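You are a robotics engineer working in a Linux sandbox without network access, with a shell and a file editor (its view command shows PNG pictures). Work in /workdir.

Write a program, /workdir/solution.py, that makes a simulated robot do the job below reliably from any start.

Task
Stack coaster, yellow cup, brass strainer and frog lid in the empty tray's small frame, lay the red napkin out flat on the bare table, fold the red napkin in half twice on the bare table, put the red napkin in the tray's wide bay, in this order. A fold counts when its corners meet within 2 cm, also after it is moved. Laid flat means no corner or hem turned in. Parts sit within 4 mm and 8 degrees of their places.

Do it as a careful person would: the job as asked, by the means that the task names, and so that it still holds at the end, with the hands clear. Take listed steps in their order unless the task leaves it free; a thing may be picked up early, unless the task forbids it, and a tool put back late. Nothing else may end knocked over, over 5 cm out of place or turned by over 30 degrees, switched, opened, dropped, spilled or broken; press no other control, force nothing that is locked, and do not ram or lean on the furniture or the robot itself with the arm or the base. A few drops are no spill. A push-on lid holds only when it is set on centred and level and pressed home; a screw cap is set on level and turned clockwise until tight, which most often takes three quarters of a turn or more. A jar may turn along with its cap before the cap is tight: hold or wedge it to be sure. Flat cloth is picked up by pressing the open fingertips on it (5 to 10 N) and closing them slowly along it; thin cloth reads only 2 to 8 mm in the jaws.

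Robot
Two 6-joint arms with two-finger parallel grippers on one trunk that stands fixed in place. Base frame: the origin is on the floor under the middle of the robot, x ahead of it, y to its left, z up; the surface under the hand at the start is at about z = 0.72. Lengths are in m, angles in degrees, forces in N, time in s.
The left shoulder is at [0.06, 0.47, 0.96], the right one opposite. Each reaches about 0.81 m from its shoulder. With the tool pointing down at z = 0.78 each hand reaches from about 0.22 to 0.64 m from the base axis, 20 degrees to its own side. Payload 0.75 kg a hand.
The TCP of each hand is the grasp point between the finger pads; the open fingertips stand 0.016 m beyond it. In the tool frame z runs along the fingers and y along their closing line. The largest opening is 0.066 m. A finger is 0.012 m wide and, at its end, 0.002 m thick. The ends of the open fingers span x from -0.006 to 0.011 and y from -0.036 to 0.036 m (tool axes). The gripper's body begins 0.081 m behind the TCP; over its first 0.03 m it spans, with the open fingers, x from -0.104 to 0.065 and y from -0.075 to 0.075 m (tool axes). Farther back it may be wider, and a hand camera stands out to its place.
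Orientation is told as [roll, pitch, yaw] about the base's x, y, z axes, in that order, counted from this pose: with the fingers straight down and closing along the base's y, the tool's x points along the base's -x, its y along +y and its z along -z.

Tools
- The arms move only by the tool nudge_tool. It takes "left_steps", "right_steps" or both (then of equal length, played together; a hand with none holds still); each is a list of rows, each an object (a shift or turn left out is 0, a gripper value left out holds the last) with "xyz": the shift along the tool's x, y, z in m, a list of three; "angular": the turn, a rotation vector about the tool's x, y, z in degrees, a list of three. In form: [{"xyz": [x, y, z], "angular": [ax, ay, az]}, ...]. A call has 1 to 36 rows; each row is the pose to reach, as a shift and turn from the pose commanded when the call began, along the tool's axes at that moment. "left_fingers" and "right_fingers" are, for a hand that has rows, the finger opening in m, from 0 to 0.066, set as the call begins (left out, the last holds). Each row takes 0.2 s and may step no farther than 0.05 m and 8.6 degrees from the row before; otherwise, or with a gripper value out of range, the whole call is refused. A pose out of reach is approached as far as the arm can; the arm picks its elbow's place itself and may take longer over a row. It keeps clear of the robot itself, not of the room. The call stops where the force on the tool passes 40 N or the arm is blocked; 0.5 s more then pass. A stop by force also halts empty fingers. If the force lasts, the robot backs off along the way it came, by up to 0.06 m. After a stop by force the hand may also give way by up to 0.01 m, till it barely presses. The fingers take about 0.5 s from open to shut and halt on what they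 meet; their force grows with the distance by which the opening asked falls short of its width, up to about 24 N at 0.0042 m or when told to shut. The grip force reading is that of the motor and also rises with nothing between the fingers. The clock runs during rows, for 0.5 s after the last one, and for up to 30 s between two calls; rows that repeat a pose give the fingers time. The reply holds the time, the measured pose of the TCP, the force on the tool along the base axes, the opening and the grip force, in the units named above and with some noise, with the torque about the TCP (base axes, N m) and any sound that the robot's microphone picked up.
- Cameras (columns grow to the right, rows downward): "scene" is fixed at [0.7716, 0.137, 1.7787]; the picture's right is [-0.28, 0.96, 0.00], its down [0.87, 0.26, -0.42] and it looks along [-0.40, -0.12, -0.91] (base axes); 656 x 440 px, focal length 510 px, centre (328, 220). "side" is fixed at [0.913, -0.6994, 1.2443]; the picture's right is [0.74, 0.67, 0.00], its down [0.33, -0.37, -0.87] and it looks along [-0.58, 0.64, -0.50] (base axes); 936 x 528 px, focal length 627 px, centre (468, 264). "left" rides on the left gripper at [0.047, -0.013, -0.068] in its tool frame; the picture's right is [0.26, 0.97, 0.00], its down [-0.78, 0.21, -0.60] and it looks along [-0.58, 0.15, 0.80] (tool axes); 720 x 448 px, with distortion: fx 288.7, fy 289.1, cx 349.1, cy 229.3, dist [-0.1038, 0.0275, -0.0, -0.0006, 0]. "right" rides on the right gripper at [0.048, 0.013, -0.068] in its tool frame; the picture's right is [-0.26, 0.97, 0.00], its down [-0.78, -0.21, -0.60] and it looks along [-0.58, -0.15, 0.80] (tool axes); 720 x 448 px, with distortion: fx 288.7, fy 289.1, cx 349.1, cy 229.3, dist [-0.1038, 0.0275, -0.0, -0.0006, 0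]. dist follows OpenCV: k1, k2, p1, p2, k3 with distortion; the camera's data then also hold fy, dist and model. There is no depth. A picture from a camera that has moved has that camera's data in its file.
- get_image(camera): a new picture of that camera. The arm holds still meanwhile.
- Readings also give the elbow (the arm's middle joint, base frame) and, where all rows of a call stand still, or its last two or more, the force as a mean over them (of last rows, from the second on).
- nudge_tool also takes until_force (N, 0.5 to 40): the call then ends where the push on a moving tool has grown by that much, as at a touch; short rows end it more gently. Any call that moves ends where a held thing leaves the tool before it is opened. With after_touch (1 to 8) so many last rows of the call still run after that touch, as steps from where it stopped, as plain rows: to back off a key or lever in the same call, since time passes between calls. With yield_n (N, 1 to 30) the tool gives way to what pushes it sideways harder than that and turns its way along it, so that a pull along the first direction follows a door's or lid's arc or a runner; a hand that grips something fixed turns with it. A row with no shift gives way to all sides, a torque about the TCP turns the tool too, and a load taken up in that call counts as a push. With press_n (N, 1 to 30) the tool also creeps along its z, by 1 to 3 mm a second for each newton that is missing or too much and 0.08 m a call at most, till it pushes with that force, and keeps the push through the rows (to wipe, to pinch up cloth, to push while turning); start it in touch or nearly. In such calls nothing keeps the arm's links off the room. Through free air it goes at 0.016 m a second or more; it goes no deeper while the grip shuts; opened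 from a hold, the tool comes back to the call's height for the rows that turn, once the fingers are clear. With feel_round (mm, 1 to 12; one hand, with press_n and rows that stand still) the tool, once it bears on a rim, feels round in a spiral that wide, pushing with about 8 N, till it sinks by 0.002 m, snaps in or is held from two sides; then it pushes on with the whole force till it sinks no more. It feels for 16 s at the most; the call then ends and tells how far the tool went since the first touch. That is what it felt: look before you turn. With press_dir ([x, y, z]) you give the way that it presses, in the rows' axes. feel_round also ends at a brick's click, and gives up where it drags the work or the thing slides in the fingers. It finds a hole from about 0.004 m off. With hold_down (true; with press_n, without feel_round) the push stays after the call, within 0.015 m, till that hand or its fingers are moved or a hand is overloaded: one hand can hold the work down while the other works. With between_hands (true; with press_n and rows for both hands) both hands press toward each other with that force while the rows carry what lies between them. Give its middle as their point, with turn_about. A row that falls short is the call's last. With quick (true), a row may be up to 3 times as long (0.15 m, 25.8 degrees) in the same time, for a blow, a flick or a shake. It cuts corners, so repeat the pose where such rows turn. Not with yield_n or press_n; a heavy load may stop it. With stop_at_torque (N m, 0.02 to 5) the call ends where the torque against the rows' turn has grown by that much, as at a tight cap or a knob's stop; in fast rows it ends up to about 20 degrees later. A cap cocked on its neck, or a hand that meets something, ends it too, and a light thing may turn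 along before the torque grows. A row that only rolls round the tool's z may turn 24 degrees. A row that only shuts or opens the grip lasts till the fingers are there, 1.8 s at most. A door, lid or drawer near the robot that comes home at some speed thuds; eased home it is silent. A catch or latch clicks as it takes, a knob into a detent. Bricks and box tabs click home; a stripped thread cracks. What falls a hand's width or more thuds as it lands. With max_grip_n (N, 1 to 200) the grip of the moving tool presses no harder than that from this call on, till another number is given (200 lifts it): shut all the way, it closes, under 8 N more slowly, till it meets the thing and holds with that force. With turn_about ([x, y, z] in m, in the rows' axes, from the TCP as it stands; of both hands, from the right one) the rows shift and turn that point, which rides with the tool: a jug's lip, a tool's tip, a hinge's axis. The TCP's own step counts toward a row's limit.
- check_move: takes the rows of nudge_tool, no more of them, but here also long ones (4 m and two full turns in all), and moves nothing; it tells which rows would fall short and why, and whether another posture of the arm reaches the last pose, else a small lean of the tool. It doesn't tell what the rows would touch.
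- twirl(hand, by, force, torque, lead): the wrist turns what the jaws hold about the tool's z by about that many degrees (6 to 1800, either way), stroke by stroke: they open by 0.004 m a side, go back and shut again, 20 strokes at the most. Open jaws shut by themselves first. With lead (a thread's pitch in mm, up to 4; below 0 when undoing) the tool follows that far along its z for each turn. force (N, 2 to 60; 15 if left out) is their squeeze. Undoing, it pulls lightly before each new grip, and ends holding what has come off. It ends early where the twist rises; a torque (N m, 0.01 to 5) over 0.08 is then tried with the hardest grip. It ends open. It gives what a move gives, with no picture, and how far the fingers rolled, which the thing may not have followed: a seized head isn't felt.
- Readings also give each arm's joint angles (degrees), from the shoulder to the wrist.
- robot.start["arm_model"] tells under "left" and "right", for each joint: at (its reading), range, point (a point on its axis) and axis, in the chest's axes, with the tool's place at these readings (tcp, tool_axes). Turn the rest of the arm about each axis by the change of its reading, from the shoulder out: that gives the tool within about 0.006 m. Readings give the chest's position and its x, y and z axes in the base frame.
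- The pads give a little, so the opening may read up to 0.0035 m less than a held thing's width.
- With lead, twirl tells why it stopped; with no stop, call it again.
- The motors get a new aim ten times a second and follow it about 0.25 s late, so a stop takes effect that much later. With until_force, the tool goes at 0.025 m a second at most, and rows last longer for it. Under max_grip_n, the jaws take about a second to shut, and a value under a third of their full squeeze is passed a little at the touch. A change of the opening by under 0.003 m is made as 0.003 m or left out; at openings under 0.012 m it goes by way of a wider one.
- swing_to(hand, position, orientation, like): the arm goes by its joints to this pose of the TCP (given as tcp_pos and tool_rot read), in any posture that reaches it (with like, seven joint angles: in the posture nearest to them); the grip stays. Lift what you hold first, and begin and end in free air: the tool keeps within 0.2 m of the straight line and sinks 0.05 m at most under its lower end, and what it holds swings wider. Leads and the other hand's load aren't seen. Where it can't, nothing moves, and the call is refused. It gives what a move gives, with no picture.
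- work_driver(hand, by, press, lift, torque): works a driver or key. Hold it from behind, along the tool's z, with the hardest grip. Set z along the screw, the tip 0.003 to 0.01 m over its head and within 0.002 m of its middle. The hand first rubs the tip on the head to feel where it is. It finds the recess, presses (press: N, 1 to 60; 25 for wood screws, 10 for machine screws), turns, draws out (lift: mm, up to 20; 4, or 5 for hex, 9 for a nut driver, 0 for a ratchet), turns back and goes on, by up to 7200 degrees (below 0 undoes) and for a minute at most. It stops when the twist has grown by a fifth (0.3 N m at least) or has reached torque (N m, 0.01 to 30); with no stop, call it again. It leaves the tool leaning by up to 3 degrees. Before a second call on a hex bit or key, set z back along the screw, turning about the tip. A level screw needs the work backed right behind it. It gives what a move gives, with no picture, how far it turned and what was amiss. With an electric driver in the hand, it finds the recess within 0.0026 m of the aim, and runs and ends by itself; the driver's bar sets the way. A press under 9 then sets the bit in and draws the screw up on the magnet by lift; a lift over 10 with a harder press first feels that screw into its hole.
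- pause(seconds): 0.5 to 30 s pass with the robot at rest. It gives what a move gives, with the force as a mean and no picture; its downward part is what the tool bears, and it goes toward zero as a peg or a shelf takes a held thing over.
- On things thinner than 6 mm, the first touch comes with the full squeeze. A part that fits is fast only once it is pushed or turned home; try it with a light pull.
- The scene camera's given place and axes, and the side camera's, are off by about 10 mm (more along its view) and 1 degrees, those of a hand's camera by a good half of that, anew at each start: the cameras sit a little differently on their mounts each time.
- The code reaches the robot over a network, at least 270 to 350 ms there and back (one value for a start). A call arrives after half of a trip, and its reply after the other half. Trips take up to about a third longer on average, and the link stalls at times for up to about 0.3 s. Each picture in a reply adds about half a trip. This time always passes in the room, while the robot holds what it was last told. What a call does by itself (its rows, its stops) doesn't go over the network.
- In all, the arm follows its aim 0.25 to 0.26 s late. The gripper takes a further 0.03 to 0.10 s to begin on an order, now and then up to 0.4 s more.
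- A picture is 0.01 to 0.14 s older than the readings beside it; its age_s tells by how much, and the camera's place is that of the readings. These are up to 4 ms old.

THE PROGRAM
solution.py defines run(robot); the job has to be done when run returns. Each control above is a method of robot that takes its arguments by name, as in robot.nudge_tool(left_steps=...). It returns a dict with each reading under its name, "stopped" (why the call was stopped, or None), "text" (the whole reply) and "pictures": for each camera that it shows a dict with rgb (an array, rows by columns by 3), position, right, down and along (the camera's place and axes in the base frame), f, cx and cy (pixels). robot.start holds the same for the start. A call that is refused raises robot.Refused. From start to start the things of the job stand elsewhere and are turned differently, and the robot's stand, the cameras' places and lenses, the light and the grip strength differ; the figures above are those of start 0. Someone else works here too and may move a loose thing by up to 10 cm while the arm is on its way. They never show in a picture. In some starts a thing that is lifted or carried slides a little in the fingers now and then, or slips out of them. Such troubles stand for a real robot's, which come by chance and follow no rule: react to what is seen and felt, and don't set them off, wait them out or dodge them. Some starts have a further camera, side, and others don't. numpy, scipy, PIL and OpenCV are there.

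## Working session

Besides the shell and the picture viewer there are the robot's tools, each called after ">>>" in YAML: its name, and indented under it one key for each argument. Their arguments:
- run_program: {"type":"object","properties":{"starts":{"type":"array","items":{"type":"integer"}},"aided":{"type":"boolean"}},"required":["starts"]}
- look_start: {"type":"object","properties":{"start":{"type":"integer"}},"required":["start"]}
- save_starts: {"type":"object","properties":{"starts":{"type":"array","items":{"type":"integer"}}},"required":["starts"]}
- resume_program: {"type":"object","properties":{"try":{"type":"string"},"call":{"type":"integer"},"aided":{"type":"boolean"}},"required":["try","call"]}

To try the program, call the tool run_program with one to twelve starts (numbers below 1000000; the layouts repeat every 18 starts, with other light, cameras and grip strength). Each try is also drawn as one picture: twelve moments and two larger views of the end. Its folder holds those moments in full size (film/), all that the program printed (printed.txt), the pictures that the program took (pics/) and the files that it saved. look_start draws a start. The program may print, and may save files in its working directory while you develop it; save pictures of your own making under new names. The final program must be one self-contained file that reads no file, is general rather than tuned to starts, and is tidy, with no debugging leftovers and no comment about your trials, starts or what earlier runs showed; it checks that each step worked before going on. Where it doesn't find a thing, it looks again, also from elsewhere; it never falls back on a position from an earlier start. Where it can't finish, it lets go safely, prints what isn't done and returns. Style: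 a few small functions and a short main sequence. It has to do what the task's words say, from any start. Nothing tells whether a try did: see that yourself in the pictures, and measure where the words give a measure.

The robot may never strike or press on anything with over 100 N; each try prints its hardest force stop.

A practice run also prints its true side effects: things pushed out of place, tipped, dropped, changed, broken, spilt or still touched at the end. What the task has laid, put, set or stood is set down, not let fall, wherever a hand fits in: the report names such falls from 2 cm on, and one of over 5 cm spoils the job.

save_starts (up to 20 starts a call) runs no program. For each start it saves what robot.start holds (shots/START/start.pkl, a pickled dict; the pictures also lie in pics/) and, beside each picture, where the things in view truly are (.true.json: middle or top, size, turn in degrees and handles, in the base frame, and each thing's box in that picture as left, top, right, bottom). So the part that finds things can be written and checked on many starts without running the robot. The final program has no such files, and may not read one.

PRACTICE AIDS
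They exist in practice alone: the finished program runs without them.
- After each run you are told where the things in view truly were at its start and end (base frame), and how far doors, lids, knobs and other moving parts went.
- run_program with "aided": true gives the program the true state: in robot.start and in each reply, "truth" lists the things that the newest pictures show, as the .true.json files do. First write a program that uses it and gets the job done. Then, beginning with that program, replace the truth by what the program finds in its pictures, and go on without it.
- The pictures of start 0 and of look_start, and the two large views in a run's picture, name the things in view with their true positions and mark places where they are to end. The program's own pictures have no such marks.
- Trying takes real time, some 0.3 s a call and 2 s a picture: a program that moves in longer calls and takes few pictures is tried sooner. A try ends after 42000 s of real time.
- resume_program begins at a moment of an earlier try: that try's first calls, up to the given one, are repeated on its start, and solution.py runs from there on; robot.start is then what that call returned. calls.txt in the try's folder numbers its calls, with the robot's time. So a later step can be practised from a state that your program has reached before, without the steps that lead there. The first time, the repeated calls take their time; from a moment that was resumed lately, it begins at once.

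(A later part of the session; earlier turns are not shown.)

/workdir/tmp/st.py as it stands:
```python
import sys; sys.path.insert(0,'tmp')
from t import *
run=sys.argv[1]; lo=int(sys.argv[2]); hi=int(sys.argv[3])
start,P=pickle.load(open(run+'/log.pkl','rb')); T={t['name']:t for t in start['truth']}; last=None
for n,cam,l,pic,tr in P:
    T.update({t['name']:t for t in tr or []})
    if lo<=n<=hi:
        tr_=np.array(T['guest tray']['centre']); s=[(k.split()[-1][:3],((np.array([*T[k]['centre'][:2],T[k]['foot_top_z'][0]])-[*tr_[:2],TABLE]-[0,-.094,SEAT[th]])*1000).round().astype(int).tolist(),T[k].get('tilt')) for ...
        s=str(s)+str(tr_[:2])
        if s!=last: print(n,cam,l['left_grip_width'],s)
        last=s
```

```bash
cd /workdir && cat dev/st.py dev/log2.py dev/x21.py build.sh v4.sh; cat dev/q.txt
```

```text
# ---- states and cloth logging
def skey(r): return f"/workdir/states/{r['t']:.1f}_{r['left_joint angles'][0]:.0f}_{r['right_joint angles'][1]:.0f}.pkl"
def save(rig,tag,**extra):
    R=SPY[0]; rig.stay(rig.arms); M=(*rig.arms,rig.stand)
    pickle.dump(dict(err=[a.error for a in M],poses=[th.pose for th in THINGS],boxes=rig.room.boxes,edge=rig.room.edge,woods=[a.wood for a in M],model=R.start['arm_model'],n=R.n,tag=tag,extra=extra,floor=[a.floor for a in rig.arms],play=[a.play for a in rig.arms],sent=[a.sent for a in rig.arms]),open(skey(R.last),'wb'))
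    log('RES state',tag,R.n)
def begin(robot,force=None):
    R=Spy(robot); SPY.append(R)
    if R.start['t']<1: return R,Rig(R),None,{}
    import glob
    key=lambda f:np.array([float(x) for x in f.split('/')[-1][:-4].split('_')])
    fs=sorted(glob.glob('/workdir/states/*.pkl'),key=lambda f:np.abs(key(f)-key(skey(R.start))).sum())
    if force: fs=glob.glob(f'/workdir/states/{force}*.pkl')
    log('state file',fs[0],skey(R.start))
    S=pickle.load(open(fs[0],'rb')); R.start=dict(R.start); R.start['arm_model']=S['model']; rig=Rig(R); R.n=S['n']
    for a,e,w in zip((*rig.arms,rig.stand),S['err'],S['woods']): a.error,a.wood=e,w
    for th,p in zip(THINGS,S['poses']): th.put(p)
    for a,p,s in zip(rig.arms,S.get('play',[]),S.get('sent',[])):
        if not force: a.play,a.sent=p,s
    for a,f in zip(rig.arms,S.get('floor',[])): a.floor=f
    rig.room.boxes,rig.room.edge=S['boxes'],S['edge']
    return R,rig,S['tag'],S['extra']
HAS={}
def tc(pic=True):
    """true corners in the model's frame"""
    R=SPY[0]
    if pic:
        if HAS.get('side',True):
            try: R.get_image(camera='side')
            except Exception: HAS['side']=False; R.n-=0
        if not HAS.get('side',True): R.get_image(camera='scene')
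    if 'red napkin' not in R.T: return np.zeros((4,3))
    g=(TRAY.place-tfoot(TRAY))*[1,1,0]
    return np.array(R.T['red napkin']['own_corners'])+np.nan_to_num(g)
def tn(): t=SPY[0].T.get('red napkin',{}); return t.get('lies_open'),t.get('top_z')
def sloc(st,v): v=np.asarray(v); return mm([v@st.along,v@st.across,v[2]])
def nearest(c,p): return int(np.argmin(norm((c-p)[:,:2])))
def wide(c): return int(max(norm(a-b) for a in c for b in c)*1000)
def h_draw(r,rig,site): c=tc(); log('RES heap',mm(c-site),tn())
wrapfn('draw_out',h_draw)
def rectof(o):
    (_,wh,a)=cv2.minAreaRect(o.rim[:,:2].astype(np.float32)); c=o.corners(); return mm(sorted(wh)),round(wrap(a,90)),round(o.area/wh[0]/wh[1],2),mm(norm(c-np.roll(c,1,0)))
def h_over(r,rig,h=None):
    c=tc(False); log('RES  overview',round(r.area,4),*rectof(r),tn())
wrapfn('overview',h_over)
def h_close(r,rig,corners,w):
    c=tc(False); log('RES  close',r and [(a.side[0],nearest(c,t[0]),mm(t[0]-c[nearest(c,t[0])]),round(t[1])) for a,t in r.items()])
wrapfn('close_ups',h_close)
def h_sweep(r,rig,goals,w):
    c=tc(); log('RES  sweep',r,[(a.side[0],a.width,show(g),mm(a.tip-g[:3,3]),[mm((p-a.tip)@a.pose[:3,:3]) for p in c if norm(p-a.tip)<.05]) for a,g in goals.items()])
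wrapfn('sweep',h_sweep)
def h_spread(r,rig,site): c=tc(); log('RES  spread',sides(c),tn())
wrapfn('spread',h_spread)
def h_trail(r,rig,site):
    o=Outline(rig.look(), site + [SIDE / 2, 0, 0], .22); f=[o.tip_near(site + [.25, side * SIDE / 2, 0], .05, span=16, widest=115) for side in (1, -1)]
    log('RES  trails',r,all(f) and mm([norm(f[0][0]-f[1][0])]+[norm(t[0]-a.tip) for t,a in zip(f,rig.arms)]))
wrapfn('trails_flat',h_trail)
def h_lay(r,rig): c=tc(False); c=c[[nearest(c,p) for p in r]]; log('RES laid',mm(norm(r-np.roll(r,1,0))),'true',mm(norm(c-np.roll(c,1,0))),mm(c[:,2]-TABLE),tn())
wrapfn('lay_out',h_lay)
TOPS=[]
def top(view,mid,h=.003,r=.16):
    x,y=np.meshgrid(np.arange(r,-r,-r/150),np.arange(r,-r,-r/150),indexing='ij'); pts=np.dstack([x+mid[0],y+mid[1],0*x+TABLE+h])
    im=sample(view.rgb,view.project(pts)).copy(); TOPS.append(im); cv2.imwrite(f'top{len(TOPS)}.png',im[...,::-1])
def order(rig):
    """corner order: near-left(B), far-left(T), near-right(B), far-right(T) of the flat napkin"""
    return HAS['o1']
def DBG(n,*a):
    rig=HAS['rig']
    if n=='ends':
        i,j,ends,middle,along,out,rim=a; c=tc(False); l=lambda p:mm([(p-middle)@along,(p-middle)@out])
        log('RES  ends',i,j,[l(e) for e in ends],sorted(l(p)+mm([p[2]-TABLE]) for p in c if abs((p-middle)@out)<.06),'rim',len(rim) and mm([np.median(rim@out)]),len(rim))
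    if n=='before':
        goals,w=a; ax=unit(goals[rig.left][:3,1]*[1,1,0]); HAS['ax']=ax=ax*np.sign(ax[0]+ax[1]); c=HAS['c0']=tc(False); L,R_=rig.arms
        HAS['own']=own=(L,L,R_,R_) if w<.045 else [max(rig.arms,key=lambda x:goals[x][0,3])]*4; log('RES  before',mm([(c[i]-goals[x][:3,3])@ax for i,x in zip(HAS['o1'],own)]))
    if n=='stage' and P.get('st',0) and a[1]>.045: stage(rig,a[0])
    if n=='grips': log('RES  grips',a[0],mm([a[1],norm(a[2][0]-a[2][1])]))
    if n=='down': HAS['end']=a[0]; log('RES  down',a[0][:2].round(3),mm([norm(rig.left.tip-rig.right.tip)]),[show(x.pose) for x in rig.arms])
_fo=fold_once
def fold_once(rig,corners):
    c=tc(False); o=HAS['o1']=[nearest(c,corners[k]) for k in (0,3,1,2)]; r=_fo(rig,corners); c=tc()
    log('RES F1',r,'T-B left',mm(c[o[1]]-c[o[0]]),'right',mm(c[o[3]]-c[o[2]]),'B',*[mm(c[i]-HAS.get('end',0)) for i in o[::2]]); return r
def stage(rig,goals,name=' stage'):
    c=tc(); ax=HAS['ax']; o=HAS['o1']
    log('RES',name,[round(a.width*1000,1) for a in rig.arms],'hand',mm([(a.tip-g[:3,3])@ax for a,g in goals.items()]),'z',mm([(a.tip-g[:3,3])[2] for a,g in goals.items()]),'moved',mm((c-HAS['c0'])[o]@ax),'now',mm([(c[i]-x.tip)@ax for i,x in zip(o,HAS['own'])]))
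def h_pl(r,rig,goals,w,f): stage(rig,goals,'pinch')
wrapfn('pinch_line',h_pl)
def h_f2(r,rig,corners): c=tc(); log('RES F2',r,wide(c),wide(c*[1,1,0]),mm(c[HAS['o1']]-at_height(c.mean(0),0)),mm(c.mean(0)-HAS['end'])[:2])
wrapfn('fold_again',h_f2)
def dg(c,o,yaw): return mm((c[HAS['o1']]-o)@level([0,0,0],yaw)[:3,:3])
def h_oc(r,rig,g,out): c=tc(False); log('RES  corner',mm(r-g)[:2],dg(c,r,out))
wrapfn('open_corner',h_oc)
def h_lp(r,rig,corner,yaw): c=tc(); log('RES  packet',r,wide(c),dg(c,corner,yaw),tn())
wrapfn('lay_packet',h_lp)
def h_stow(r,rig,tip,out):
    park(rig); v=rig.look(); top(v,apply(TRAY.pose,[0,.02,0]),.01); c=tc(); t=SPY[0].T['red napkin']; g=(TRAY.place-tfoot(TRAY))*[1,1,0]; bay=apply(TRAY.pose,[0,.044,0])
    log('RES STOW',r,wide(c),wide(c*[1,1,0]),mm(c[HAS['o1']]-bay),'box',mm((np.array(t['corners'])+g-bay)[:,:2]),tn())
wrapfn('stow',h_stow)
def variant(robot):
    r=np.random.default_rng(int(robot.start['pictures']['scene']['rgb'].sum())); return dict(iron=int(r.integers(2)))
def run(robot):
    P.update(popq() if robot.start['t']>1 else variant(robot)); STOP=P.get('stop'); log('RES P',P)
    R,rig,tag,X=begin(robot,P.get('force')); HAS.update(rig=rig,o1=X.get('o1'))
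    def sv(t): X['o1']=HAS['o1']; save(rig,t,**X); return t
    def seen():
        o=overview(rig); top(rig.look(),o.middle); return o.corners()
    try:
        if tag is None:
            survey(rig)
            for p in PARTS: stack(rig,p)
            park(rig); rig.look(); log('RES final',[trel(p)[:2] for p in PARTS]); tag=sv('stacked')
        if tag=='stacked' and STOP!=tag:
            X['corners']=lay_out(rig); top(rig.look(),X['corners'].mean(0)); tag=sv('laid')
        if tag=='laid' and STOP!=tag:
            if not fold_once(rig,X['corners']): raise Trouble('f1')
            tag=sv('t1')
        if tag=='t1' and STOP!=tag:
            X['side']=fold_again(rig,seen())
            if not X['side']: raise Trouble('f2')
            tag=sv('t2')
        if tag=='t2' and STOP!=tag:
            side=X.get('side',1); stow(rig,seen()[3 if side>0 else 2],45*side); sv('stowed')
    except Trouble as e: log('RES Trouble',e); tc()
    except Exception: log('RES Error',traceback.format_exc()[-600:])
    dump(R)
#!/bin/sh
# usage: build.sh [dev main]; without argument: the final program
cd /workdir
if [ -n "$1" ]; then cat src/*.py dev/hooks.py "$@" > solution.py; else cat src/*.py > solution.py; fi
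python3 -m py_compile solution.py && wc -l solution.py
#!/bin/sh
# v4.sh NRUNS [grep pattern] [size]: RES lines; all top views of each run in one row
cd /workdir; date; R=$(ls runs | tail -$1); for r in $R; do echo $r; grep -E "^RES ${2:-[^ ]}" runs/$r/dev.txt | grep -v -E "RES (state|Q)" | cut -c5-220; done
python3 - ${3:-240} $R <<'P'
import sys,glob
from PIL import Image,ImageDraw
s=int(sys.argv[1]); R=sys.argv[2:]; T=[sorted(glob.glob(f'runs/{r}/top*.png'))[-4:] for r in R]; n=max(1,max(map(len,T))); per=2 if len(R)>4 else 1
W=Image.new('RGB',(s*n*per,s*((len(R)+per-1)//per)))
for i,(r,t) in enumerate(zip(R,T)):
    x,y=i%per*n*s,i//per*s
    for j,f in enumerate(t): W.paste(Image.open(f).resize((s,s)),(x+s*j,y))
    ImageDraw.Draw(W).text((x+3,y+3),r,fill=(0,255,255))
W.save('tmp/v.png')
P
```

View /workdir/tmp/v.png

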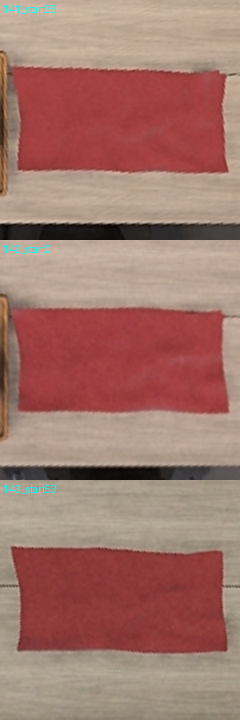

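```bash
cd /workdir && cat src/a_base.py src/b1_room.py src/b2_robot.py
```

```text
"""Stacks a guest tea set in its tray, then lays out, folds and stows the napkin.

The scene camera finds things and checks each step; the hand cameras calibrate the arms
and measure close up. A hand's pose is that of the point between its fingertips.
Lengths are in metres and angles in degrees unless a comment says otherwise.
"""
import copy

import cv2
import numpy as np
from scipy import ndimage
from scipy.optimize import least_squares
from scipy.spatial.transform import Rotation

TABLE = 0.72                 # height of the table top
TIP = 0.016                  # fingertips beyond the TCP
OPEN = 0.066                 # largest finger opening
UP = np.array([0.0, 0.0, 1.0])


class Trouble(Exception):
    """A step that could not be done."""


# ---------------------------------------------------------------- geometry

def turn(vector):
    """Rotation matrix of a rotation vector in radians."""
    return cv2.Rodrigues(np.asarray(vector, float))[0]


def frame(rotation=np.eye(3), position=(0, 0, 0)):
    pose = np.eye(4)
    pose[:3, :3], pose[:3, 3] = rotation, position
    return pose


def level(position, yaw=0.0):
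    return frame(turn(UP * np.radians(yaw)), position)


def hand_pose(tip, yaw=0.0, lean=0.0):
    """Fingers down, closing across the heading yaw and leaning toward it."""
    return level(tip, yaw) @ frame(turn([0, -np.radians(lean), 0]) @ np.diag([-1.0, 1, -1]))


def aimed(target, yaw, lean, away):
    """A hand pose at a distance from the target, which then shows clear of the fingers in its camera."""
    return hand_pose(target, yaw, lean) @ frame(position=[0.3 * away - 0.014, 0, -away])


def shifted(pose, by):
    return frame(position=by) @ pose


def nudged(pose, change):
    """The pose after a shift and a turn (radians) about its own origin."""
    return frame(turn(change[3:]) @ pose[:3, :3], pose[:3, 3] + change[:3])


def apply(pose, points):
    return np.asarray(points) @ pose[:3, :3].T + pose[:3, 3]


def gap(a, b):
    """Shift and rotation vector (radians) from pose a to pose b, in base axes."""
    return b[:3, 3] - a[:3, 3], Rotation.from_matrix(b[:3, :3] @ a[:3, :3].T).as_rotvec()


def between(a, b, share):
    shift, spin = gap(a, b)
    return frame(turn(spin * share) @ a[:3, :3], a[:3, 3] + shift * share)


def norm(v):
    return np.linalg.norm(v, axis=-1)


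def dot(a, b):
    return np.sum(a * b, axis=-1)


def unit(v):
    return v / (norm(v)[..., None] + 1e-12)


def heading(v):
    return np.degrees(np.arctan2(v[1], v[0]))


def toward(yaw):
    return np.array([np.cos(np.radians(yaw)), np.sin(np.radians(yaw)), 0.0])


def wrap(angle, period=360):
    return (angle + period / 2) % period - period / 2


def at_height(point, height):
    return np.array([point[0], point[1], TABLE + height])


# ---------------------------------------------------------------- keeping clear

def hand_balls():
    """Balls that enclose a hand, fingers first: x, y, z and radius in its frame, and the side it opens to."""
    fingers = [(0, side * r / 2, -back, r, side) for back, r in ((.03, .009), (.055, .015), (.08, .021))
               for side in (-1, 1)]
    rail = [(x, y, -.11, .017, 0) for x in (-.015, .015) for y in (-.06, -.03, 0, .03, .06)]
    camera = [(x, y, -.093, .016, 0) for x in (.04, .053) for y in (-.012, .012)]
    rest = [(-.05, 0, -.125, .025, 0), (-.085, 0, -.125, .028, 0), (-.085, 0, -.15, .025, 0),
            (0, 0, -.15, .04, 0), (0, 0, -.19, .04, 0)]
    return np.array(fingers + rail + camera + rest)


class Room:
    """What the arms must keep clear of, and how far poses fail to."""

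    BALLS = hand_balls()
    RADII = np.r_[BALLS[:, 3], [.04] * 5]
    MARGIN = 0.007

    def __init__(self):
        self.boxes, self.edge = {}, None
        self.put("platform", [-.04, 0, .81], [.218, .62, .05])

    def put(self, name, middle, half, yaw=0.0):
        self.boxes[name] = (level(middle, yaw), np.array(half))

    def top_near(self, point, radius):
        """The height of the tallest thing on the table within a radius of a point."""
        return max([TABLE] + [pose[2, 3] + half[2] for pose, half in self.boxes.values() if norm(
            np.maximum(np.abs((point - pose[:3, 3]) @ pose[:3, :2]) - half[:2], 0)) <= radius])

    def bare(self, points, margin):
        """Whether all points lie on the bare table, with a margin to its edge and to the things on it."""
        return all(point[0] > self.edge + margin and self.top_near(point, margin) == TABLE for point in points)

    def arm_strain(self, arm, poses, width):
        """For a stack of poses: the centres of the arm's balls, and by how much each limit is passed."""
        elbow, wrist, angles = arm.posture(poses)
        local = self.BALLS[:, :3] + np.outer(self.BALLS[:, 4], [0, width / 2, 0])
        hand = np.einsum("nij,kj->nki", poses[:, :3, :3], local) + poses[:, None, :3, 3]
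        balls = np.hstack([hand, wrist[:, None] + (elbow - wrist)[:, None] * np.linspace(0, 1, 5)[:, None]])
        span = norm(wrist - arm.shoulder)[:, None]
        down, aside = angles[:, 1:2] * np.cos(np.radians(angles[:, :1])), angles[:, 1:2] * np.sin(np.radians(angles[:, :1]))
        over = [span - 0.57, 0.2 - span, (np.abs(angles[:, 1:]) - [118, 162]) / 500, (29 - down - np.hypot(aside, 10)) / 500,
                (TABLE + self.MARGIN + self.RADII - balls[..., 2])[:, 6:]]
        for pose, half in self.boxes.values():
            beyond = np.abs((balls - pose[:3, 3]) @ pose[:3, :3]) - half
            over.append(self.RADII + self.MARGIN - norm(np.maximum(beyond, 0)) - np.minimum(beyond.max(-1), 0))
        return balls, np.hstack(over)

    def strain(self, poses, widths):
        """By how much each limit is passed, for stacks of poses of one or both arms."""
        parts = [self.arm_strain(arm, poses[arm], widths[arm]) for arm in poses]
        over = [part[1] for part in parts]
        if len(parts) == 2:
            apart = norm(parts[0][0][:, :, None] - parts[1][0][:, None]) - self.RADII - self.RADII[:, None]
            over.append(1.5 * self.MARGIN - apart.min(-1))
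        return np.maximum(np.hstack(over), 0)

    def ease(self, goals, widths, give, change=None):
        """Poses near the goals that pass no limit, the change that leads to them and the strain left.

        give tells, for each arm that may yield, how readily it does: the shift, then the turns
        about its heading, its closing line and the vertical.
        """
        scale = np.concatenate([np.r_[[g[0]] * 3, np.radians(g[1:])] for g in give.values()])
        last = np.zeros(len(scale)) if change is None else change
        change, probes = last, np.vstack([np.zeros(len(scale)), np.eye(len(scale)) * 0.01])

        def varied(changes):
            poses = {arm: np.repeat(goal[None], len(changes), 0) for arm, goal in goals.items()}
            for arm, part in zip(give, np.split(changes * scale, len(give), 1)):
                axes = level([0, 0, 0], heading(goals[arm][:3, 1]) - 90)[:3, :3]
                tilt, spin = (Rotation.from_rotvec(part[:, 3:] * share @ axes.T) for share in ([1, 1, 0], [0, 0, 1]))
                poses[arm][:, :3, :3] = (spin * tilt).as_matrix() @ goals[arm][:3, :3]
                poses[arm][:, :3, 3] += part[:, :3]
            return poses

        for count in range(30):
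            over = self.strain(varied(change + probes), widths) / 0.001
            slope = (over[1:] - over[0]) / 0.01
            step = np.linalg.solve(slope @ slope.T + np.eye(len(scale)), -slope @ over[0] - change + 0.5 * last)
            if norm(step) < 0.01:
                break
            change = change + step / max(1, norm(step) / (0.5 * 0.85 ** count))
        poses = varied(change[None])
        return {arm: poses[arm][0] for arm in give}, change, self.strain(poses, widths).max()


# ---------------------------------------------------------------- the robot

# How readily a hand yields, as Room.ease takes it.
FREE = (0.01, 15, 15, 15)    # empty, in the air
HELD = (0, 15, 20, 15)       # with cloth in its fingers
LEVEL = (0, 0, 15, 4)        # both fingertips at one height


class Arm:
    """Kinematics of one arm, with its lag and the errors that its readings do not show."""

    JOINTS = [0, 1, 3, 4, 5, 6]
    # Spread of the errors: joint zeros (radians), base shift, camera shift and turn.
    SPREAD = np.array([.012, .008, .008, .04, .04, .05] + [.006] * 3 + [.004] * 3 + [.008] * 3)
    # How far friction lets each joint trail its command.
    PLAY = np.radians([.15, .65, .42, .1, .12, .1])

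    def __init__(self, side, start):
        model, chest = start["arm_model"][side], np.array(start["chest position"])
        self.side = side
        self.zero = np.radians(model["at"])[self.JOINTS]
        self.limits = np.radians(model["range"])[self.JOINTS]
        self.points = np.array(model["point"])[self.JOINTS] + chest
        self.axes = unit(np.array(model["axis"])[self.JOINTS])
        tool = Rotation.from_matrix(np.array(model["tool_axes"]).T).as_matrix()
        self.tool = frame(tool, model["tcp"] + chest) @ frame(position=UP * TIP)
        self.shoulder = self.points[1]
        self.error, self.wood = np.zeros(len(self.SPREAD)), None
        self.floor = 0.0             # how high the fingertips seem to be when they touch the table
        self.note(start)
        self.play = np.zeros(6)
        self.take_stock()

    def note(self, reply):
        angles = Rotation.from_euler("xyz", reply[self.side + "_tool_rot"], degrees=True)
        tcp = frame(angles.as_matrix() @ np.diag([-1.0, 1, -1]), reply[self.side + "_tcp_pos"])
        self.read = tcp @ frame(position=UP * TIP)
        self.joints = self.solve(self.read, np.radians(reply[self.side + "_joint angles"])[self.JOINTS])[0]
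        self.width = reply[self.side + "_grip_width"]

    def take_stock(self):
        """Counts what the hand has missed so far as done, so that the next move makes up for it."""
        self.sent = self.chain(self.joints + self.play)[0]

    def chain(self, joints):
        """The hand's pose, and a point and the axis of each joint."""
        pose, points, axes = np.eye(4), [], []
        for point, axis, angle in zip(self.points, self.axes, joints - self.zero):
            points.append(apply(pose, point))
            axes.append(pose[:3, :3] @ axis)
            spin = turn(axis * angle)
            pose = pose @ frame(spin, point - spin @ point)
        return pose @ self.tool, np.array(points), np.array(axes)

    def solve(self, pose, joints):
        """Joint angles near the given ones for a pose, and how far they miss it."""
        for _ in range(25):
            now, points, axes = self.chain(joints)
            miss = np.concatenate(gap(now, pose))
            if norm(miss) < 2e-5:
                break
            slope = np.hstack([np.cross(axes, now[:3, 3] - points), axes]).T
            step = slope.T @ np.linalg.solve(slope @ slope.T + 1e-4 * np.eye(6), miss)
            joints = np.clip(joints + step / max(1, 2 * norm(step)), *self.limits.T)
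        return joints, norm(miss)

    def posture(self, poses):
        """For a stack of hand poses: elbows, wrists, and the wrist's swing, bend and roll in degrees."""
        fingers = poses[:, :3, 2]
        wrist = poses[:, :3, 3] - 0.216 * fingers
        span = norm(wrist - self.shoulder)[:, None]
        out = (wrist - self.shoulder) / span
        hinge = unit(np.cross(UP, out))
        along = (span ** 2 + 0.306 ** 2 - 0.3 ** 2) / (2 * span)
        elbow = self.shoulder + out * along + np.cross(out, hinge) * np.sqrt(np.maximum(0.306 ** 2 - along ** 2, 0))
        fore = unit(wrist - elbow)
        axis = unit(np.cross(fore, fingers))
        swing, roll, flat = (np.arctan2(dot(np.cross(a, b), about), dot(a, b)) for a, b, about in (
            (hinge, axis, fore), (axis, poses[:, :3, 1], fingers), (hinge, poses[:, :3, 1], fingers)))
        bend = np.arccos(np.clip(dot(fore, fingers), -1, 1))
        return elbow, wrist, np.degrees([swing, bend, flat + wrap(roll - flat, 2 * np.pi)]).T

    def halfway(self, a, b):
        """A pose between two, on the way round that the wrist can roll."""
        outward = np.array([heading(pose[:3, 3] - self.shoulder) for pose in (a, b)])
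        first, last = outward + wrap([heading(pose[:3, 1]) - 90 for pose in (a, b)] - outward)
        half = np.r_[0, 0, 0, UP * np.radians(last - first) / 2]
        return between(nudged(a, half), nudged(b, -half), 0.5)

    def true_pose(self, joints, error):
        return shifted(self.chain(joints + error[:6])[0], error[6:9])

    @property
    def pose(self):
        return self.true_pose(self.joints, self.error)

    @property
    def tip(self):
        return self.pose[:3, 3]

    def pressing(self, force):
        """The options that make a call press straight down."""
        return {"press_n": force, "press_dir": (-self.pose[2, :3]).tolist()}

    def outline(self):
        """Centres and radii of balls that cover the whole arm."""
        elbow, wrist, _ = self.posture(self.pose[None])
        links = np.vstack([np.linspace(wrist[0], elbow[0], 12), np.linspace(elbow[0], self.shoulder, 10)])
        hand = Room.BALLS[:, :3] + np.outer(Room.BALLS[:, 4], [0, self.width / 2, 0])
        tips = [(0, side * self.width / 2, -back) for side in (-1, 1) for back in (.005, .017, .042)]
        return (np.vstack([apply(self.pose, np.vstack([hand, tips])), links]),
                np.r_[Room.BALLS[:, 3], [.005, .007, .012] * 2, [.03] * 12, [.045] * 10])

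    def lead(self, poses):
        """Commands that take the hand truly through the poses, each with the joints' share of play."""
        joints, anchor, play, last, out = self.joints, self.joints, self.play, self.sent, []
        for pose in poses:
            joints = self.solve(shifted(pose, -self.error[6:9]), joints + self.error[:6])[0] - self.error[:6]
            moved = np.abs(joints - anchor) > 0.001
            play = np.where(moved, self.PLAY * np.sign(joints - anchor), play)
            anchor = np.where(moved, joints, anchor)
            command = self.chain(anchor + play)[0]
            shift, spin = gap(last, command)
            last = between(last, command, 1 / max(1, norm(shift) / 0.046, norm(spin) / 0.11))
            out.append((last, play))
        return out

    def row(self, command):
        """The step from the last command to this one, as nudge_tool takes it."""
        step = frame(position=UP * TIP) @ np.linalg.inv(self.sent) @ command @ frame(position=-UP * TIP)
        return {"xyz": step[:3, 3].tolist(),
                "angular": Rotation.from_matrix(step[:3, :3]).as_rotvec(degrees=True).tolist()}


class Rig:
    """Both arms and the cameras."""

    def __init__(self, robot):
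        self.robot = robot
        self.left, self.right = Arm("left", robot.start), Arm("right", robot.start)
        self.arms = (self.left, self.right)
        self.room, self.stand = Room(), Stand()

    def look(self, arm=None):
        """A new picture from a hand's camera, or else from the scene camera."""
        mount = arm or self.stand
        picture = self.robot.get_image(camera=mount.side)["pictures"][mount.side]
        return View(picture, mount, [other for other in self.arms if other is not arm])

    def ease(self, stations, give, grip=None, alone=False):
        """The stations, changed so as to keep clear and in reach, and the worst strain that is left."""
        eased, change, worst = [], None, 0.0
        widths = {arm: arm.width if grip is None or arm not in stations[0] else grip for arm in self.arms}
        for goals in stations:
            others = {} if alone else now(self.arms)
            poses, change, strain = self.room.ease({**others, **goals}, widths, {arm: give for arm in goals}, change)
            eased.append(poses)
            worst = max(worst, strain)
        return eased, worst

    def steer(self, *stations, give=HELD, **options):
        """A move on which the hands turn aside as far as they must, and pass by a station that stops them."""
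        way = fill([now(stations[0]), *stations], 0.04, 12)
        way, strain = self.ease(way, give, options.get("grip"))
        if strain > Room.MARGIN:
            raise Trouble("no clear way for the arms")
        for attempt in range(3):
            if self.move(*way, **options):
                return True
            reached = np.argmin([sum(norm(arm.tip - goal[:3, 3]) for arm, goal in goals.items()) for goals in way])
            way = way[reached + 2:] or way[-1:]
        return False

    def travel(self, goals, over=0.13, give=FREE, speed=0.17, **options):
        """Takes the hands up to a height over the table, across and down to their goals."""
        def raised(pose):
            return shifted(pose, UP * max(0, TABLE + over - pose[2, 3]))

        first, last = ({arm: raised(poses[arm]) for arm in goals} for poses in (now(goals), goals))
        halfway = {arm: arm.halfway(first[arm], last[arm]) for arm in goals}
        return self.steer(first, halfway, last, goals, give=give, speed=speed, **options)

    def move(self, *stations, speed=0.14, grip=None, free=True, **options):
        """Takes the hands through stations, each a pose for every moving arm. True unless stopped.

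        What a free move misses, the next one makes up for; not so where a touch may hold it back.
        """
        arms = list(stations[0])
        dense = fill([now(arms), *stations], 0.2 * speed, 5.0)
        plans = {arm: arm.lead([station[arm] for station in dense]) for arm in arms}
        for first in range(0, len(dense), 27):
            part = {arm: plan[first:first + 27] for arm, plan in plans.items()}
            if not self.send({arm: [arm.row(pose) for pose, _ in plan] for arm, plan in part.items()}, grip, options):
                return False
            for arm, plan in part.items():
                arm.sent, arm.play = plan[-1]
        for arm in arms:
            if free:
                arm.take_stock()
        return True

    def send(self, rows, grip, options):
        call = dict(options)
        for arm in rows:
            call[arm.side + "_steps"] = rows[arm]
            if grip is not None:
                call[arm.side + "_fingers"] = float(grip)
        try:
            reply = self.robot.nudge_tool(**call)
        except self.robot.Refused as refusal:
            raise Trouble(f"a move was refused ({refusal})")
        short = bool(reply["stopped"]) or "out of reach" in reply["text"]
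        for arm in self.arms:
            arm.note(reply)
            if arm in rows and (short or "press_n" in options):
                arm.take_stock()
        return not short

    def lower(self, goals, hover=0.005, within=0.0012, point=(0, 0, 0)):
        """Stops over the goals to correct what a point of the hand misses, then goes down. False if held up."""
        def off(arm):
            return norm(apply(arm.pose - goals[arm], point)[:2]) > within

        if not self.move(lifted(goals, hover), speed=0.045):
            return False
        for _ in range(4):
            if arms := list(filter(off, goals)):
                self.move({arm: shifted(goals[arm], UP * (arm.tip[2] - goals[arm][2, 3] - .0005)) for arm in arms})
        return self.move(goals, speed=0.02, free=False) and all(arm.tip[2] < goals[arm][2, 3] + .004 for arm in goals)

    def stay(self, arms, rows=1, grip=None, **options):
        self.send({arm: [{"xyz": [0, 0, 0]}] * rows for arm in arms}, grip, options)

    def press(self, arm, force, rows, grip=None, **options):
        self.stay([arm], rows, grip, **arm.pressing(force), **options)


def now(arms):
    return {arm: arm.pose for arm in arms}


def lifted(poses, height):
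    return {arm: shifted(pose, UP * height) for arm, pose in poses.items()}


def fill(stations, shift, spin):
    """The stations after the first, with more between them so that no step exceeds shift or spin."""
    dense = []
    for last, goals in zip(stations, stations[1:]):
        gaps = [gap(last[arm], goals[arm]) for arm in goals]
        count = max(1, int(np.ceil(max(max(norm(s) / shift, np.degrees(norm(r)) / spin) for s, r in gaps))))
        dense += [{arm: between(last[arm], goals[arm], (k + 1) / count) for arm in goals} for k in range(count)]
    return dense
```

```bash
cd /workdir && cat src/f_cloth.py src/g_lay.py; ./v4.sh 3 . | cut -c1-260
```

```text
# ---------------------------------------------------------------- seeing and gripping the napkin

SIDE = 0.268                 # length of a hem as it lies
HOLD = 0.121                 # half the distance between two hands that hold a hem by its corners


class Outline:
    """The napkin's outline in a square area of a picture, taken to lie at a height over the table."""

    def __init__(self, view, middle, half, height=0.003):
        cell = max(0.0007, half / 280)
        points = grid(middle[:2] - half, middle[:2] + half, cell, height)
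        tints, seen = view.from_above(points)
        red = ndimage.binary_opening(seen & (tints[..., 0] - tints[..., 1] > .4))
        rims = cv2.findContours(red.astype(np.uint8), cv2.RETR_EXTERNAL, cv2.CHAIN_APPROX_NONE)[0]
        rim = max(rims, key=cv2.contourArea, default=np.zeros((1, 1, 2), np.int32))
        column, row = rim[:, 0].T
        run = np.r_[0, np.cumsum(norm(np.diff(points[row, column], axis=0)))]
        even = np.searchsorted(run, np.arange(0, run[-1] + 1e-6, 0.001)).clip(0, len(run) - 1)
        self.rim = points[row, column][even]
        self.real = ndimage.binary_erosion(seen, iterations=4)[row, column][even]
        self.area = cv2.contourArea(rim) * cell ** 2
        self.middle = points[cv2.fillPoly(np.zeros(red.shape, np.uint8), [rim], 1) > 0].mean(0)

    def tips(self, span=22, widest=125):
        """Its corners, each a point and the heading into the cloth, as judged over span mm of rim."""
        back, ahead = (unit(np.roll(self.rim, step, 0) - self.rim) for step in (span, -span))
        sharp = np.where(np.cross(ahead, back)[:, 2] > 0, dot(back, ahead), -1)
        peaks = (sharp == ndimage.maximum_filter1d(sharp, 2 * span, mode="wrap")) & (sharp > np.cos(np.radians(widest)))
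        found = []
        for index in np.flatnonzero(peaks & ndimage.minimum_filter1d(self.real, span, mode="wrap")):
            near, inward = np.take(self.rim, index + np.arange(-6, 7), 0, mode="wrap"), back[index] + ahead[index]
            found.append((near[np.argmin(near @ inward)], heading(inward)))
        return found

    def tip_near(self, point, within, **options):
        """The corner that is nearest to a point, or None."""
        near = [tip for tip in self.tips(**options) if norm((tip[0] - point)[:2]) < within]
        return min(near, key=lambda tip: norm((tip[0] - point)[:2]), default=None)

    def corners(self):
        """Its outermost points near left, near right, far right and far left."""
        yaw = wrap(cv2.minAreaRect(self.rim[:, :2].astype(np.float32))[2], 90)
        return np.array([self.rim[np.argmax(self.rim @ toward(yaw + 135 + 90 * k))] for k in range(4)])


def overview(rig, height=0.003):
    """The napkin's outline in the scene picture."""
    return Outline(look_over(rig), np.array([rig.room.edge + .2, TRAY.place[1] - .3]), 0.5, height)


def pinch_pose(tip, inward, bite, yaw, lean):
    """The fingertips on the table either side of a corner, reaching in from its tip as far as the bite."""
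    pose = hand_pose([0, 0, 0], yaw, lean)
    end = apply(pose, np.outer(np.linspace(-.006, .011, 18), [1, 0, 0]))
    low = end[:, 2].min()
    return shifted(pose, at_height(tip + toward(inward) * (bite - max(end[end[:, 2] < low + .003] @ toward(inward))), -low))


def stance(rig, arm, tip, inward, width=0.05, bite=0.023, lean=10, outward=False):
    """What the easiest pinch of a corner costs, and its pose as a function of the corner's place."""
    options = [(2 * abs(turn_) + abs(tilt - lean), inward + 180 * outward + turn_, tilt)
               for turn_ in range(-30, 31, 5) for tilt in range(-20, 51, 5)]
    poses = np.array([pinch_pose(tip, inward, bite, yaw, tilt) for _, yaw, tilt in options])
    over = rig.room.arm_strain(arm, poses, width)[1].max(1)
    brink = poses[:, 0, 3] - np.abs(poses[:, 0, 1]) * width / 2 < rig.room.edge
    costs = np.array([cost for cost, *_ in options]) + 3000 * np.maximum(over + .003, 0) + NO_WAY * (brink | (over > .005))
    return costs.min(), lambda place: pinch_pose(place, inward, bite, *options[costs.argmin()][1:])


def has_cloth(*arms):
    return all(.0006 < arm.width < .012 for arm in arms)


def close_ups(rig, corners, width):
    """Looks at a corner with each hand, and returns where they truly are; None if one is not there."""
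    rig.travel({arm: aimed(at_height(tip, 0), yaw, -5, .08) for arm, (tip, yaw) in corners.items()}, over=.1, grip=width)
    found = {arm: Outline(rig.look(arm), tip, .07).tip_near(tip, .03) for arm, (tip, _) in corners.items()}
    return found if all(found.values()) else None


def sweep(rig, goals, width):
    """Sets the open fingertips on the table and shuts them on the cloth between them."""
    rig.steer(lifted(goals, .03), give=(0.003, 10, 10, 5), grip=width, max_grip_n=200)
    rig.lower(goals, hover=.014, within=.002)
    for arm in goals:
        rig.press(arm, 6, 3)
        arm.floor = np.clip(arm.tip[2] - goals[arm][2, 3] + .001, -.005, .002)
        for force in (6, 4, 3):
            if arm.width > .012:
                rig.press(arm, force, 2, grip=0)
    return has_cloth(*goals)


def pinch_corners(rig, corners):
    """Takes a corner of a single layer in each hand."""
    found = close_ups(rig, {arm: (tip, heading(stance(rig, arm, tip, inward)[1](tip)[:3, 1]) - 90)
                            for arm, (tip, inward) in corners.items()}, 0.05)
    if found is None:
        return False
    plans = {arm: stance(rig, arm, found[arm][0], corners[arm][1]) for arm in found}
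    return all(cost < NO_WAY for cost, _ in plans.values()) and sweep(
        rig, {arm: pose(found[arm][0]) for arm, (_, pose) in plans.items()}, 0.05)


def let_go(rig, arms, width=0.045):
    rig.stay(arms, grip=width)
    rig.steer(lifted(now(arms), .05), give=FREE, speed=0.08)


def hem(rig, middle, yaw, ahead, height, lean=10, half=HOLD):
    """Both hands holding a hem across a heading, ahead of a point and at a height."""
    return {arm: hand_pose(at_height(middle + toward(yaw) * ahead + toward(yaw + 90) * half * sign, height + arm.floor),
                           yaw - 45 * sign, lean) for arm, sign in zip(rig.arms, (1, -1))}


# ---------------------------------------------------------------- laying the napkin out

def lane(room, x, half):
    """The lowest and highest y along which a thing of this half width can be drawn over bare table toward x."""
    free = [y for y in np.arange(DISH.place[1], TRAY.place[1], .005)
            if room.bare([at_height([x + ahead, y], 0) for ahead in np.arange(0, SIDE, .02)], 0.005)]
    if len(free) * .005 < SIDE:
        raise Trouble("there is no room on the table for the napkin")
    half = min(half, (free[-1] - free[0]) / 2)
    return free[0] + half, free[-1] - half


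def lay_site(room):
    """Where the middle of the flat napkin's near hem is to lie."""
    x = max(room.edge + .03, .29)
    return at_height([x, np.clip(0, *lane(room, x, SIDE / 2 + .05))], 0)


def take_wad(rig, arm, wad, yaw):
    """Pinches a wad of the heaped napkin lightly, at about this heading."""
    options = [(abs(turn_) + lean, hand_pose(wad, yaw + turn_, lean)) for turn_ in range(-70, 71, 10) for lean in range(0, 41, 5)]
    over = rig.room.arm_strain(arm, np.array([pose for _, pose in options]), .06)[1].max(1)
    goal = options[np.argmin([cost for cost, _ in options] + 1e4 * np.maximum(over + .008, 0))][1]
    rig.travel({arm: shifted(goal, UP * .07)}, grip=.06, max_grip_n=12)
    if rig.room.top_near(wad, 0) > TABLE and not still_there(DISH, rig.look(arm)):
        return False
    rig.lower({arm: goal}, hover=.035, within=.002)
    rig.press(arm, 6, 3)
    rig.press(arm, 6, 1, grip=0)
    return arm.width > .002


def draw_out(rig, site):
    """Draws the napkin low out of the dish and away from the robot, so that two corners trail flat behind."""
    arm, yaw = rig.right, DISH.yaw + 90
    if take_wad(rig, arm, at_height(overview(rig, .02).middle + toward(yaw - 10) * .043, .008), yaw):
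        far = min(site[0] + .17, .52)
        reach = arm.shoulder[1] + np.sqrt(.69 ** 2 - (far - arm.shoulder[0]) ** 2)
        y = min(TRAY.place[1] - .225, reach, max(DISH.place[1] + .31, site[0] - .31))
        start, bend, end = arm.tip, at_height([site[0] + .075, y], .065), at_height([far, y], .05)
        turned_by = heading(arm.pose[:3, 1]) - 90 - yaw
        way = [(at_height(start, .07), yaw), (at_height(.6 * start + .4 * bend, .08), 95), (bend - [0, .04, 0], 88),
               (bend + [.025, -.01, 0], 70), (end, 50), (at_height(end, .015), 50)]
        rig.steer(*[{arm: hand_pose(tip, heading_ + turned_by, 10)} for tip, heading_ in way], speed=0.1, free=False)
    let_go(rig, [arm])


def flat_corners(outline):
    """The napkin's corners if it lies flat, with each of them sharp; else None."""
    corners = outline.corners()
    sides, diagonals = (norm(corners - np.roll(corners, step, 0)) for step in (1, 2))
    sharp = all(outline.tip_near(corner, .008, span=16, widest=115) for corner in corners)
    return corners if sharp and sides.min() > .24 and diagonals.min() > .355 and outline.area > .064 else None


def right_corner(rig, outline):
    """The corner for the right hand: on the bare table, in its reach and farthest to the near right. Or None."""
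    tips = [tip for tip in outline.tips(widest=110) if rig.room.bare([tip[0]], .012) and stance(rig, rig.right, *tip)[0] < NO_WAY]
    return max(tips, key=lambda tip: tip[0] @ toward(-98), default=None)


def take_in_turn(rig, outline, corner):
    """Pinches the right corner, pulls the near hem straight by it, and pinches the corner at the hem's other end."""
    left, right = rig.arms
    other = outline.rim[np.argmax(outline.rim @ toward(heading(corner[0] - outline.middle) - 85))]
    if not pinch_corners(rig, {right: corner}):
        return False
    way = min(heading(right.tip - other), -55)
    goal = at_height(other + toward(way) * max(norm(right.tip - other), .25), .025)
    goal[2] += rig.room.top_near(goal, .05) - TABLE
    rig.steer(lifted(now([right]), goal[2] - right.tip[2]), {right: hand_pose(goal, way + 135, 10)}, speed=0.08)
    corner = Outline(rig.look(), other, .12).tip_near(other, .06)
    return bool(corner) and pinch_corners(rig, {left: (corner[0], heading(right.tip - corner[0]) + 45)}) and has_cloth(right)


def spread(rig, site):
    """Lifts the napkin by the two held corners and lays it down from its far hem to the site."""
    far = min(.345, .675 - site[0])
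    rig.steer(lifted(now(rig.arms), .04), speed=0.08)
    rig.steer(hem(rig, site, 0, .08, .15), hem(rig, site, 0, .2, .31, 35), hem(rig, site, 0, far, .30, 55),
              give=(0.003, 15, 20, 15), free=False)
    rig.steer(*[hem(rig, site, 0, *station) for station in ((far - .005, .245, 55), (.205, .21, 35), (.125, .16, 20),
                                                            (.055, .08), (.012, .025))],
              give=(0.002, 15, 20, 15), speed=0.1, free=False)
    rig.steer(hem(rig, site, 0, .002, .006), speed=0.06, free=False)


def trails_flat(rig, site):
    """Whether the napkin lies stretched out beyond the hands, with both far corners sharp."""
    outline = Outline(rig.look(), site + [SIDE / 2, 0, 0], .22)
    far = [outline.tip_near(site + [.25, side * SIDE / 2, 0], .05, span=16, widest=115) for side in (1, -1)]
    return all(far) and norm(far[0][0] - far[1][0]) > .25 and all(
        norm(tip - arm.tip) > .236 for (tip, _), arm in zip(far, rig.arms))


def lay_out(rig):
    """Lays the napkin out flat and returns its corners."""
    for attempt in range(5):
        outline = overview(rig)
        if flat_corners(outline) is not None:
            return flat_corners(outline)
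        corner = norm((outline.middle - DISH.place)[:2]) > .08 and right_corner(rig, outline)
        if not corner:
            draw_out(rig, lay_site(rig.room))
            continue
        site = lay_site(rig.room)
        for _ in range(3 * take_in_turn(rig, outline, corner)):
            spread(rig, site)
            if not has_cloth(*rig.arms) or trails_flat(rig, site):
                break
        let_go(rig, rig.arms)
    raise Trouble("the napkin does not lie flat")
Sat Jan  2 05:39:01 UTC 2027
141_start36
P {'iron': 0, 'st': 1, 'stop': 't2', 'w2': 0.056, 'stages': (0.04, 0.016, 0.009)}
 ends 0 3 [[-132, 2], [138, -2]] [[-129, 4, 1], [141, 1, 4]] rim [-3] 124
 ends 1 2 [[-126, -3], [132, 3]] [[-126, 0, 5], [134, 0, 2]] rim [5] 124
 grips [15 15] [0, 241]
 before [-129, 141, -126, 134]
pinch [2.1, 1.9] hand [2, 6] z [-1, -2] moved [13, -16, 26, -8] now [-118, 123, -106, 120]
 down [0.33  0.025] [227] ['hd-95 t27>-19', 'hd90 t39>20']
F1 True T-B left [5, 11, 7] right [6, 10, 5] B [125, 138, 2] [120, -135, 2]
 overview 0.0362 [136, 288] -1 0.92 [132, 273, 127, 281] (0.5, 0.737)
 ends 1 0 [[-139, -2], [139, 2]] [] rim [3] 126
 ends 2 3 [[-144, 0], [144, 0]] [[-141, 2, 2], [-130, 8, 7], [132, -3, 2], [144, 1, 9]] rim [0] 123
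 grips [10 35] [0, 101]
 before [132, 143, -140, -131]
 stage [40.3, 38.4] hand [-3, 7] z [0, -3] moved [-10, -10, 7, 9] now [125, 136, -130, -118]
 stage [16.2, 14.3] hand [-4, 7] z [0, -3] moved [-22, -30, 14, 20] now [115, 117, -122, -106]
 stage [9.9, 9.2] hand [-5, 8] z [0, -3] moved [-23, -36, 13, 20] now [114, 112, -122, -105]
pinch [7.6, 2.5] hand [-5, 8] z [0, -3] moved [-24, -39, 14, 20] now [113, 109, -122, -105]
 down [0.36  0.056] [99] ['hd-263 t13>48', 'hd-261 t35>79']
F2 1 43 43 [[4, -10, 1], [-11, 20, 1], [18, -13, 2], [-11, 3, 7]] [110, 60]
142_start0
P {'iron': 0, 'st': 1, 'stop': 't2', 'w2': 0.056, 'stages': (0.04, 0.016, 0.009)}
 ends 0 3 [[-129, 0], [135, 0]] [[-131, 7, 1], [137, 3, 5]] rim [-3] 124
 ends 1 2 [[-128, -2], [134, 2]] [[-131, 3, 5], [134, -1, 2]] rim [10] 124
 grips [15 15] [0, 248]
 before [-131, 136, -131, 134]
pinch [1.9, 2.2] hand [2, 5] z [-1, -3] moved [18, -11, 17, -8] now [-116, 123, -119, 122]
 down [0.33  0.029] [232] ['hd-95 t28>-16', 'hd-269 t37>21']
F1 True T-B left [5, 7, 5] right [6, 6, 2] B [123, 144, 7] [119, -133, 3]
 overview 0.0365 [138, 286] 0 0.93 [131, 273, 129, 279] (0.5, 0.736)
 ends 1 0 [[-140, -2], [140, 2]] [] rim [6] 126
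 ends 2 3 [[-144, -3], [144, 3]] [[-141, -1, 3], [-135, 5, 5], [136, -4, 7], [143, 1, 12]] rim [2] 121
 grips [ 5 30] [0, 105]
 before [136, 142, -141, -135]
 stage [40.0, 38.1] hand [-2, 5] z [1, -3] moved [-17, -19, 6, 11] now [121, 126, -132, -122]
 stage [16.2, 16.2] hand [-2, 7] z [1, -3] moved [-24, -31, 14, 22] now [114, 113, -125, -111]
 stage [9.5, 10.8] hand [-2, 7] z [1, -3] moved [-26, -35, 14, 24] now [111, 109, -125, -109]
pinch [3.0, 4.1] hand [-2, 8] z [1, -3] moved [-26, -43, 17, 27] now [112, 102, -122, -106]
 down [0.36  0.042] [98] ['hd-263 t11>22', 'hd-263 t31>73']
F2 1 59 59 [[7, 8, 1], [-15, 28, 1], [10, -26, 1], [-1, -10, 6]] [113, 63]
143_start53
P {'iron': 0, 'st': 1, 'stop': 't2', 'w2': 0.056, 'stages': (0.04, 0.016, 0.009)}
 ends 0 3 [[-132, 3], [138, -3]] [[-132, 5, 1], [139, -1, 6]] rim [-1] 125
 ends 1 2 [[-129, -3], [135, 3]] [[-129, 1, 11], [139, -3, 2]] rim [6] 124
 grips [15 15] [0, 245]
 before [-132, 138, -129, 139]
pinch [2.2, 2.2] hand [3, 5] z [-1, -4] moved [19, -13, 16, -7] now [-115, 122, -118, 127]
 down [0.33  0.034] [233] ['hd-91 t17>-60', 'hd-269 t38>21']
F1 True T-B left [15, 9, 4] right [3, 1, 6] B [112, 137, 1] [119, -134, 1]
 overview 0.0359 [137, 286] -1 0.92 [134, 273, 129, 275] (0.49, 0.739)
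 ends 1 0 [[-140, -4], [140, 4]] [] rim [2] 125
 ends 2 3 [[-142, 2], [142, -2]] [[-139, 1, 1], [-138, 4, 7], [132, -15, 1], [141, -1, 5]] rim [-2] 124
 grips [ 5 35] [0, 101]
 before [133, 141, -138, -138]
 stage [40.0, 40.6] hand [-1, 5] z [1, -2] moved [-9, -10, 7, 9] now [124, 131, -130, -128]
 stage [15.8, 15.5] hand [-2, 5] z [0, -2] moved [-25, -28, 18, 21] now [110, 115, -118, -115]
 stage [9.0, 8.7] hand [-2, 7] z [0, -2] moved [-29, -34, 21, 23] now [106, 109, -115, -112]
pinch [2.8, 2.5] hand [-2, 7] z [0, -2] moved [-30, -35, 24, 25] now [105, 108, -113, -111]
 down [0.36  0.056] [99] ['hd-264 t12>21', 'hd-263 t34>78']
F2 1 28 28 [[-5, -7, 2], [-8, 17, 1], [6, -8, 1], [7, -3, 6]] [103, 62]
```

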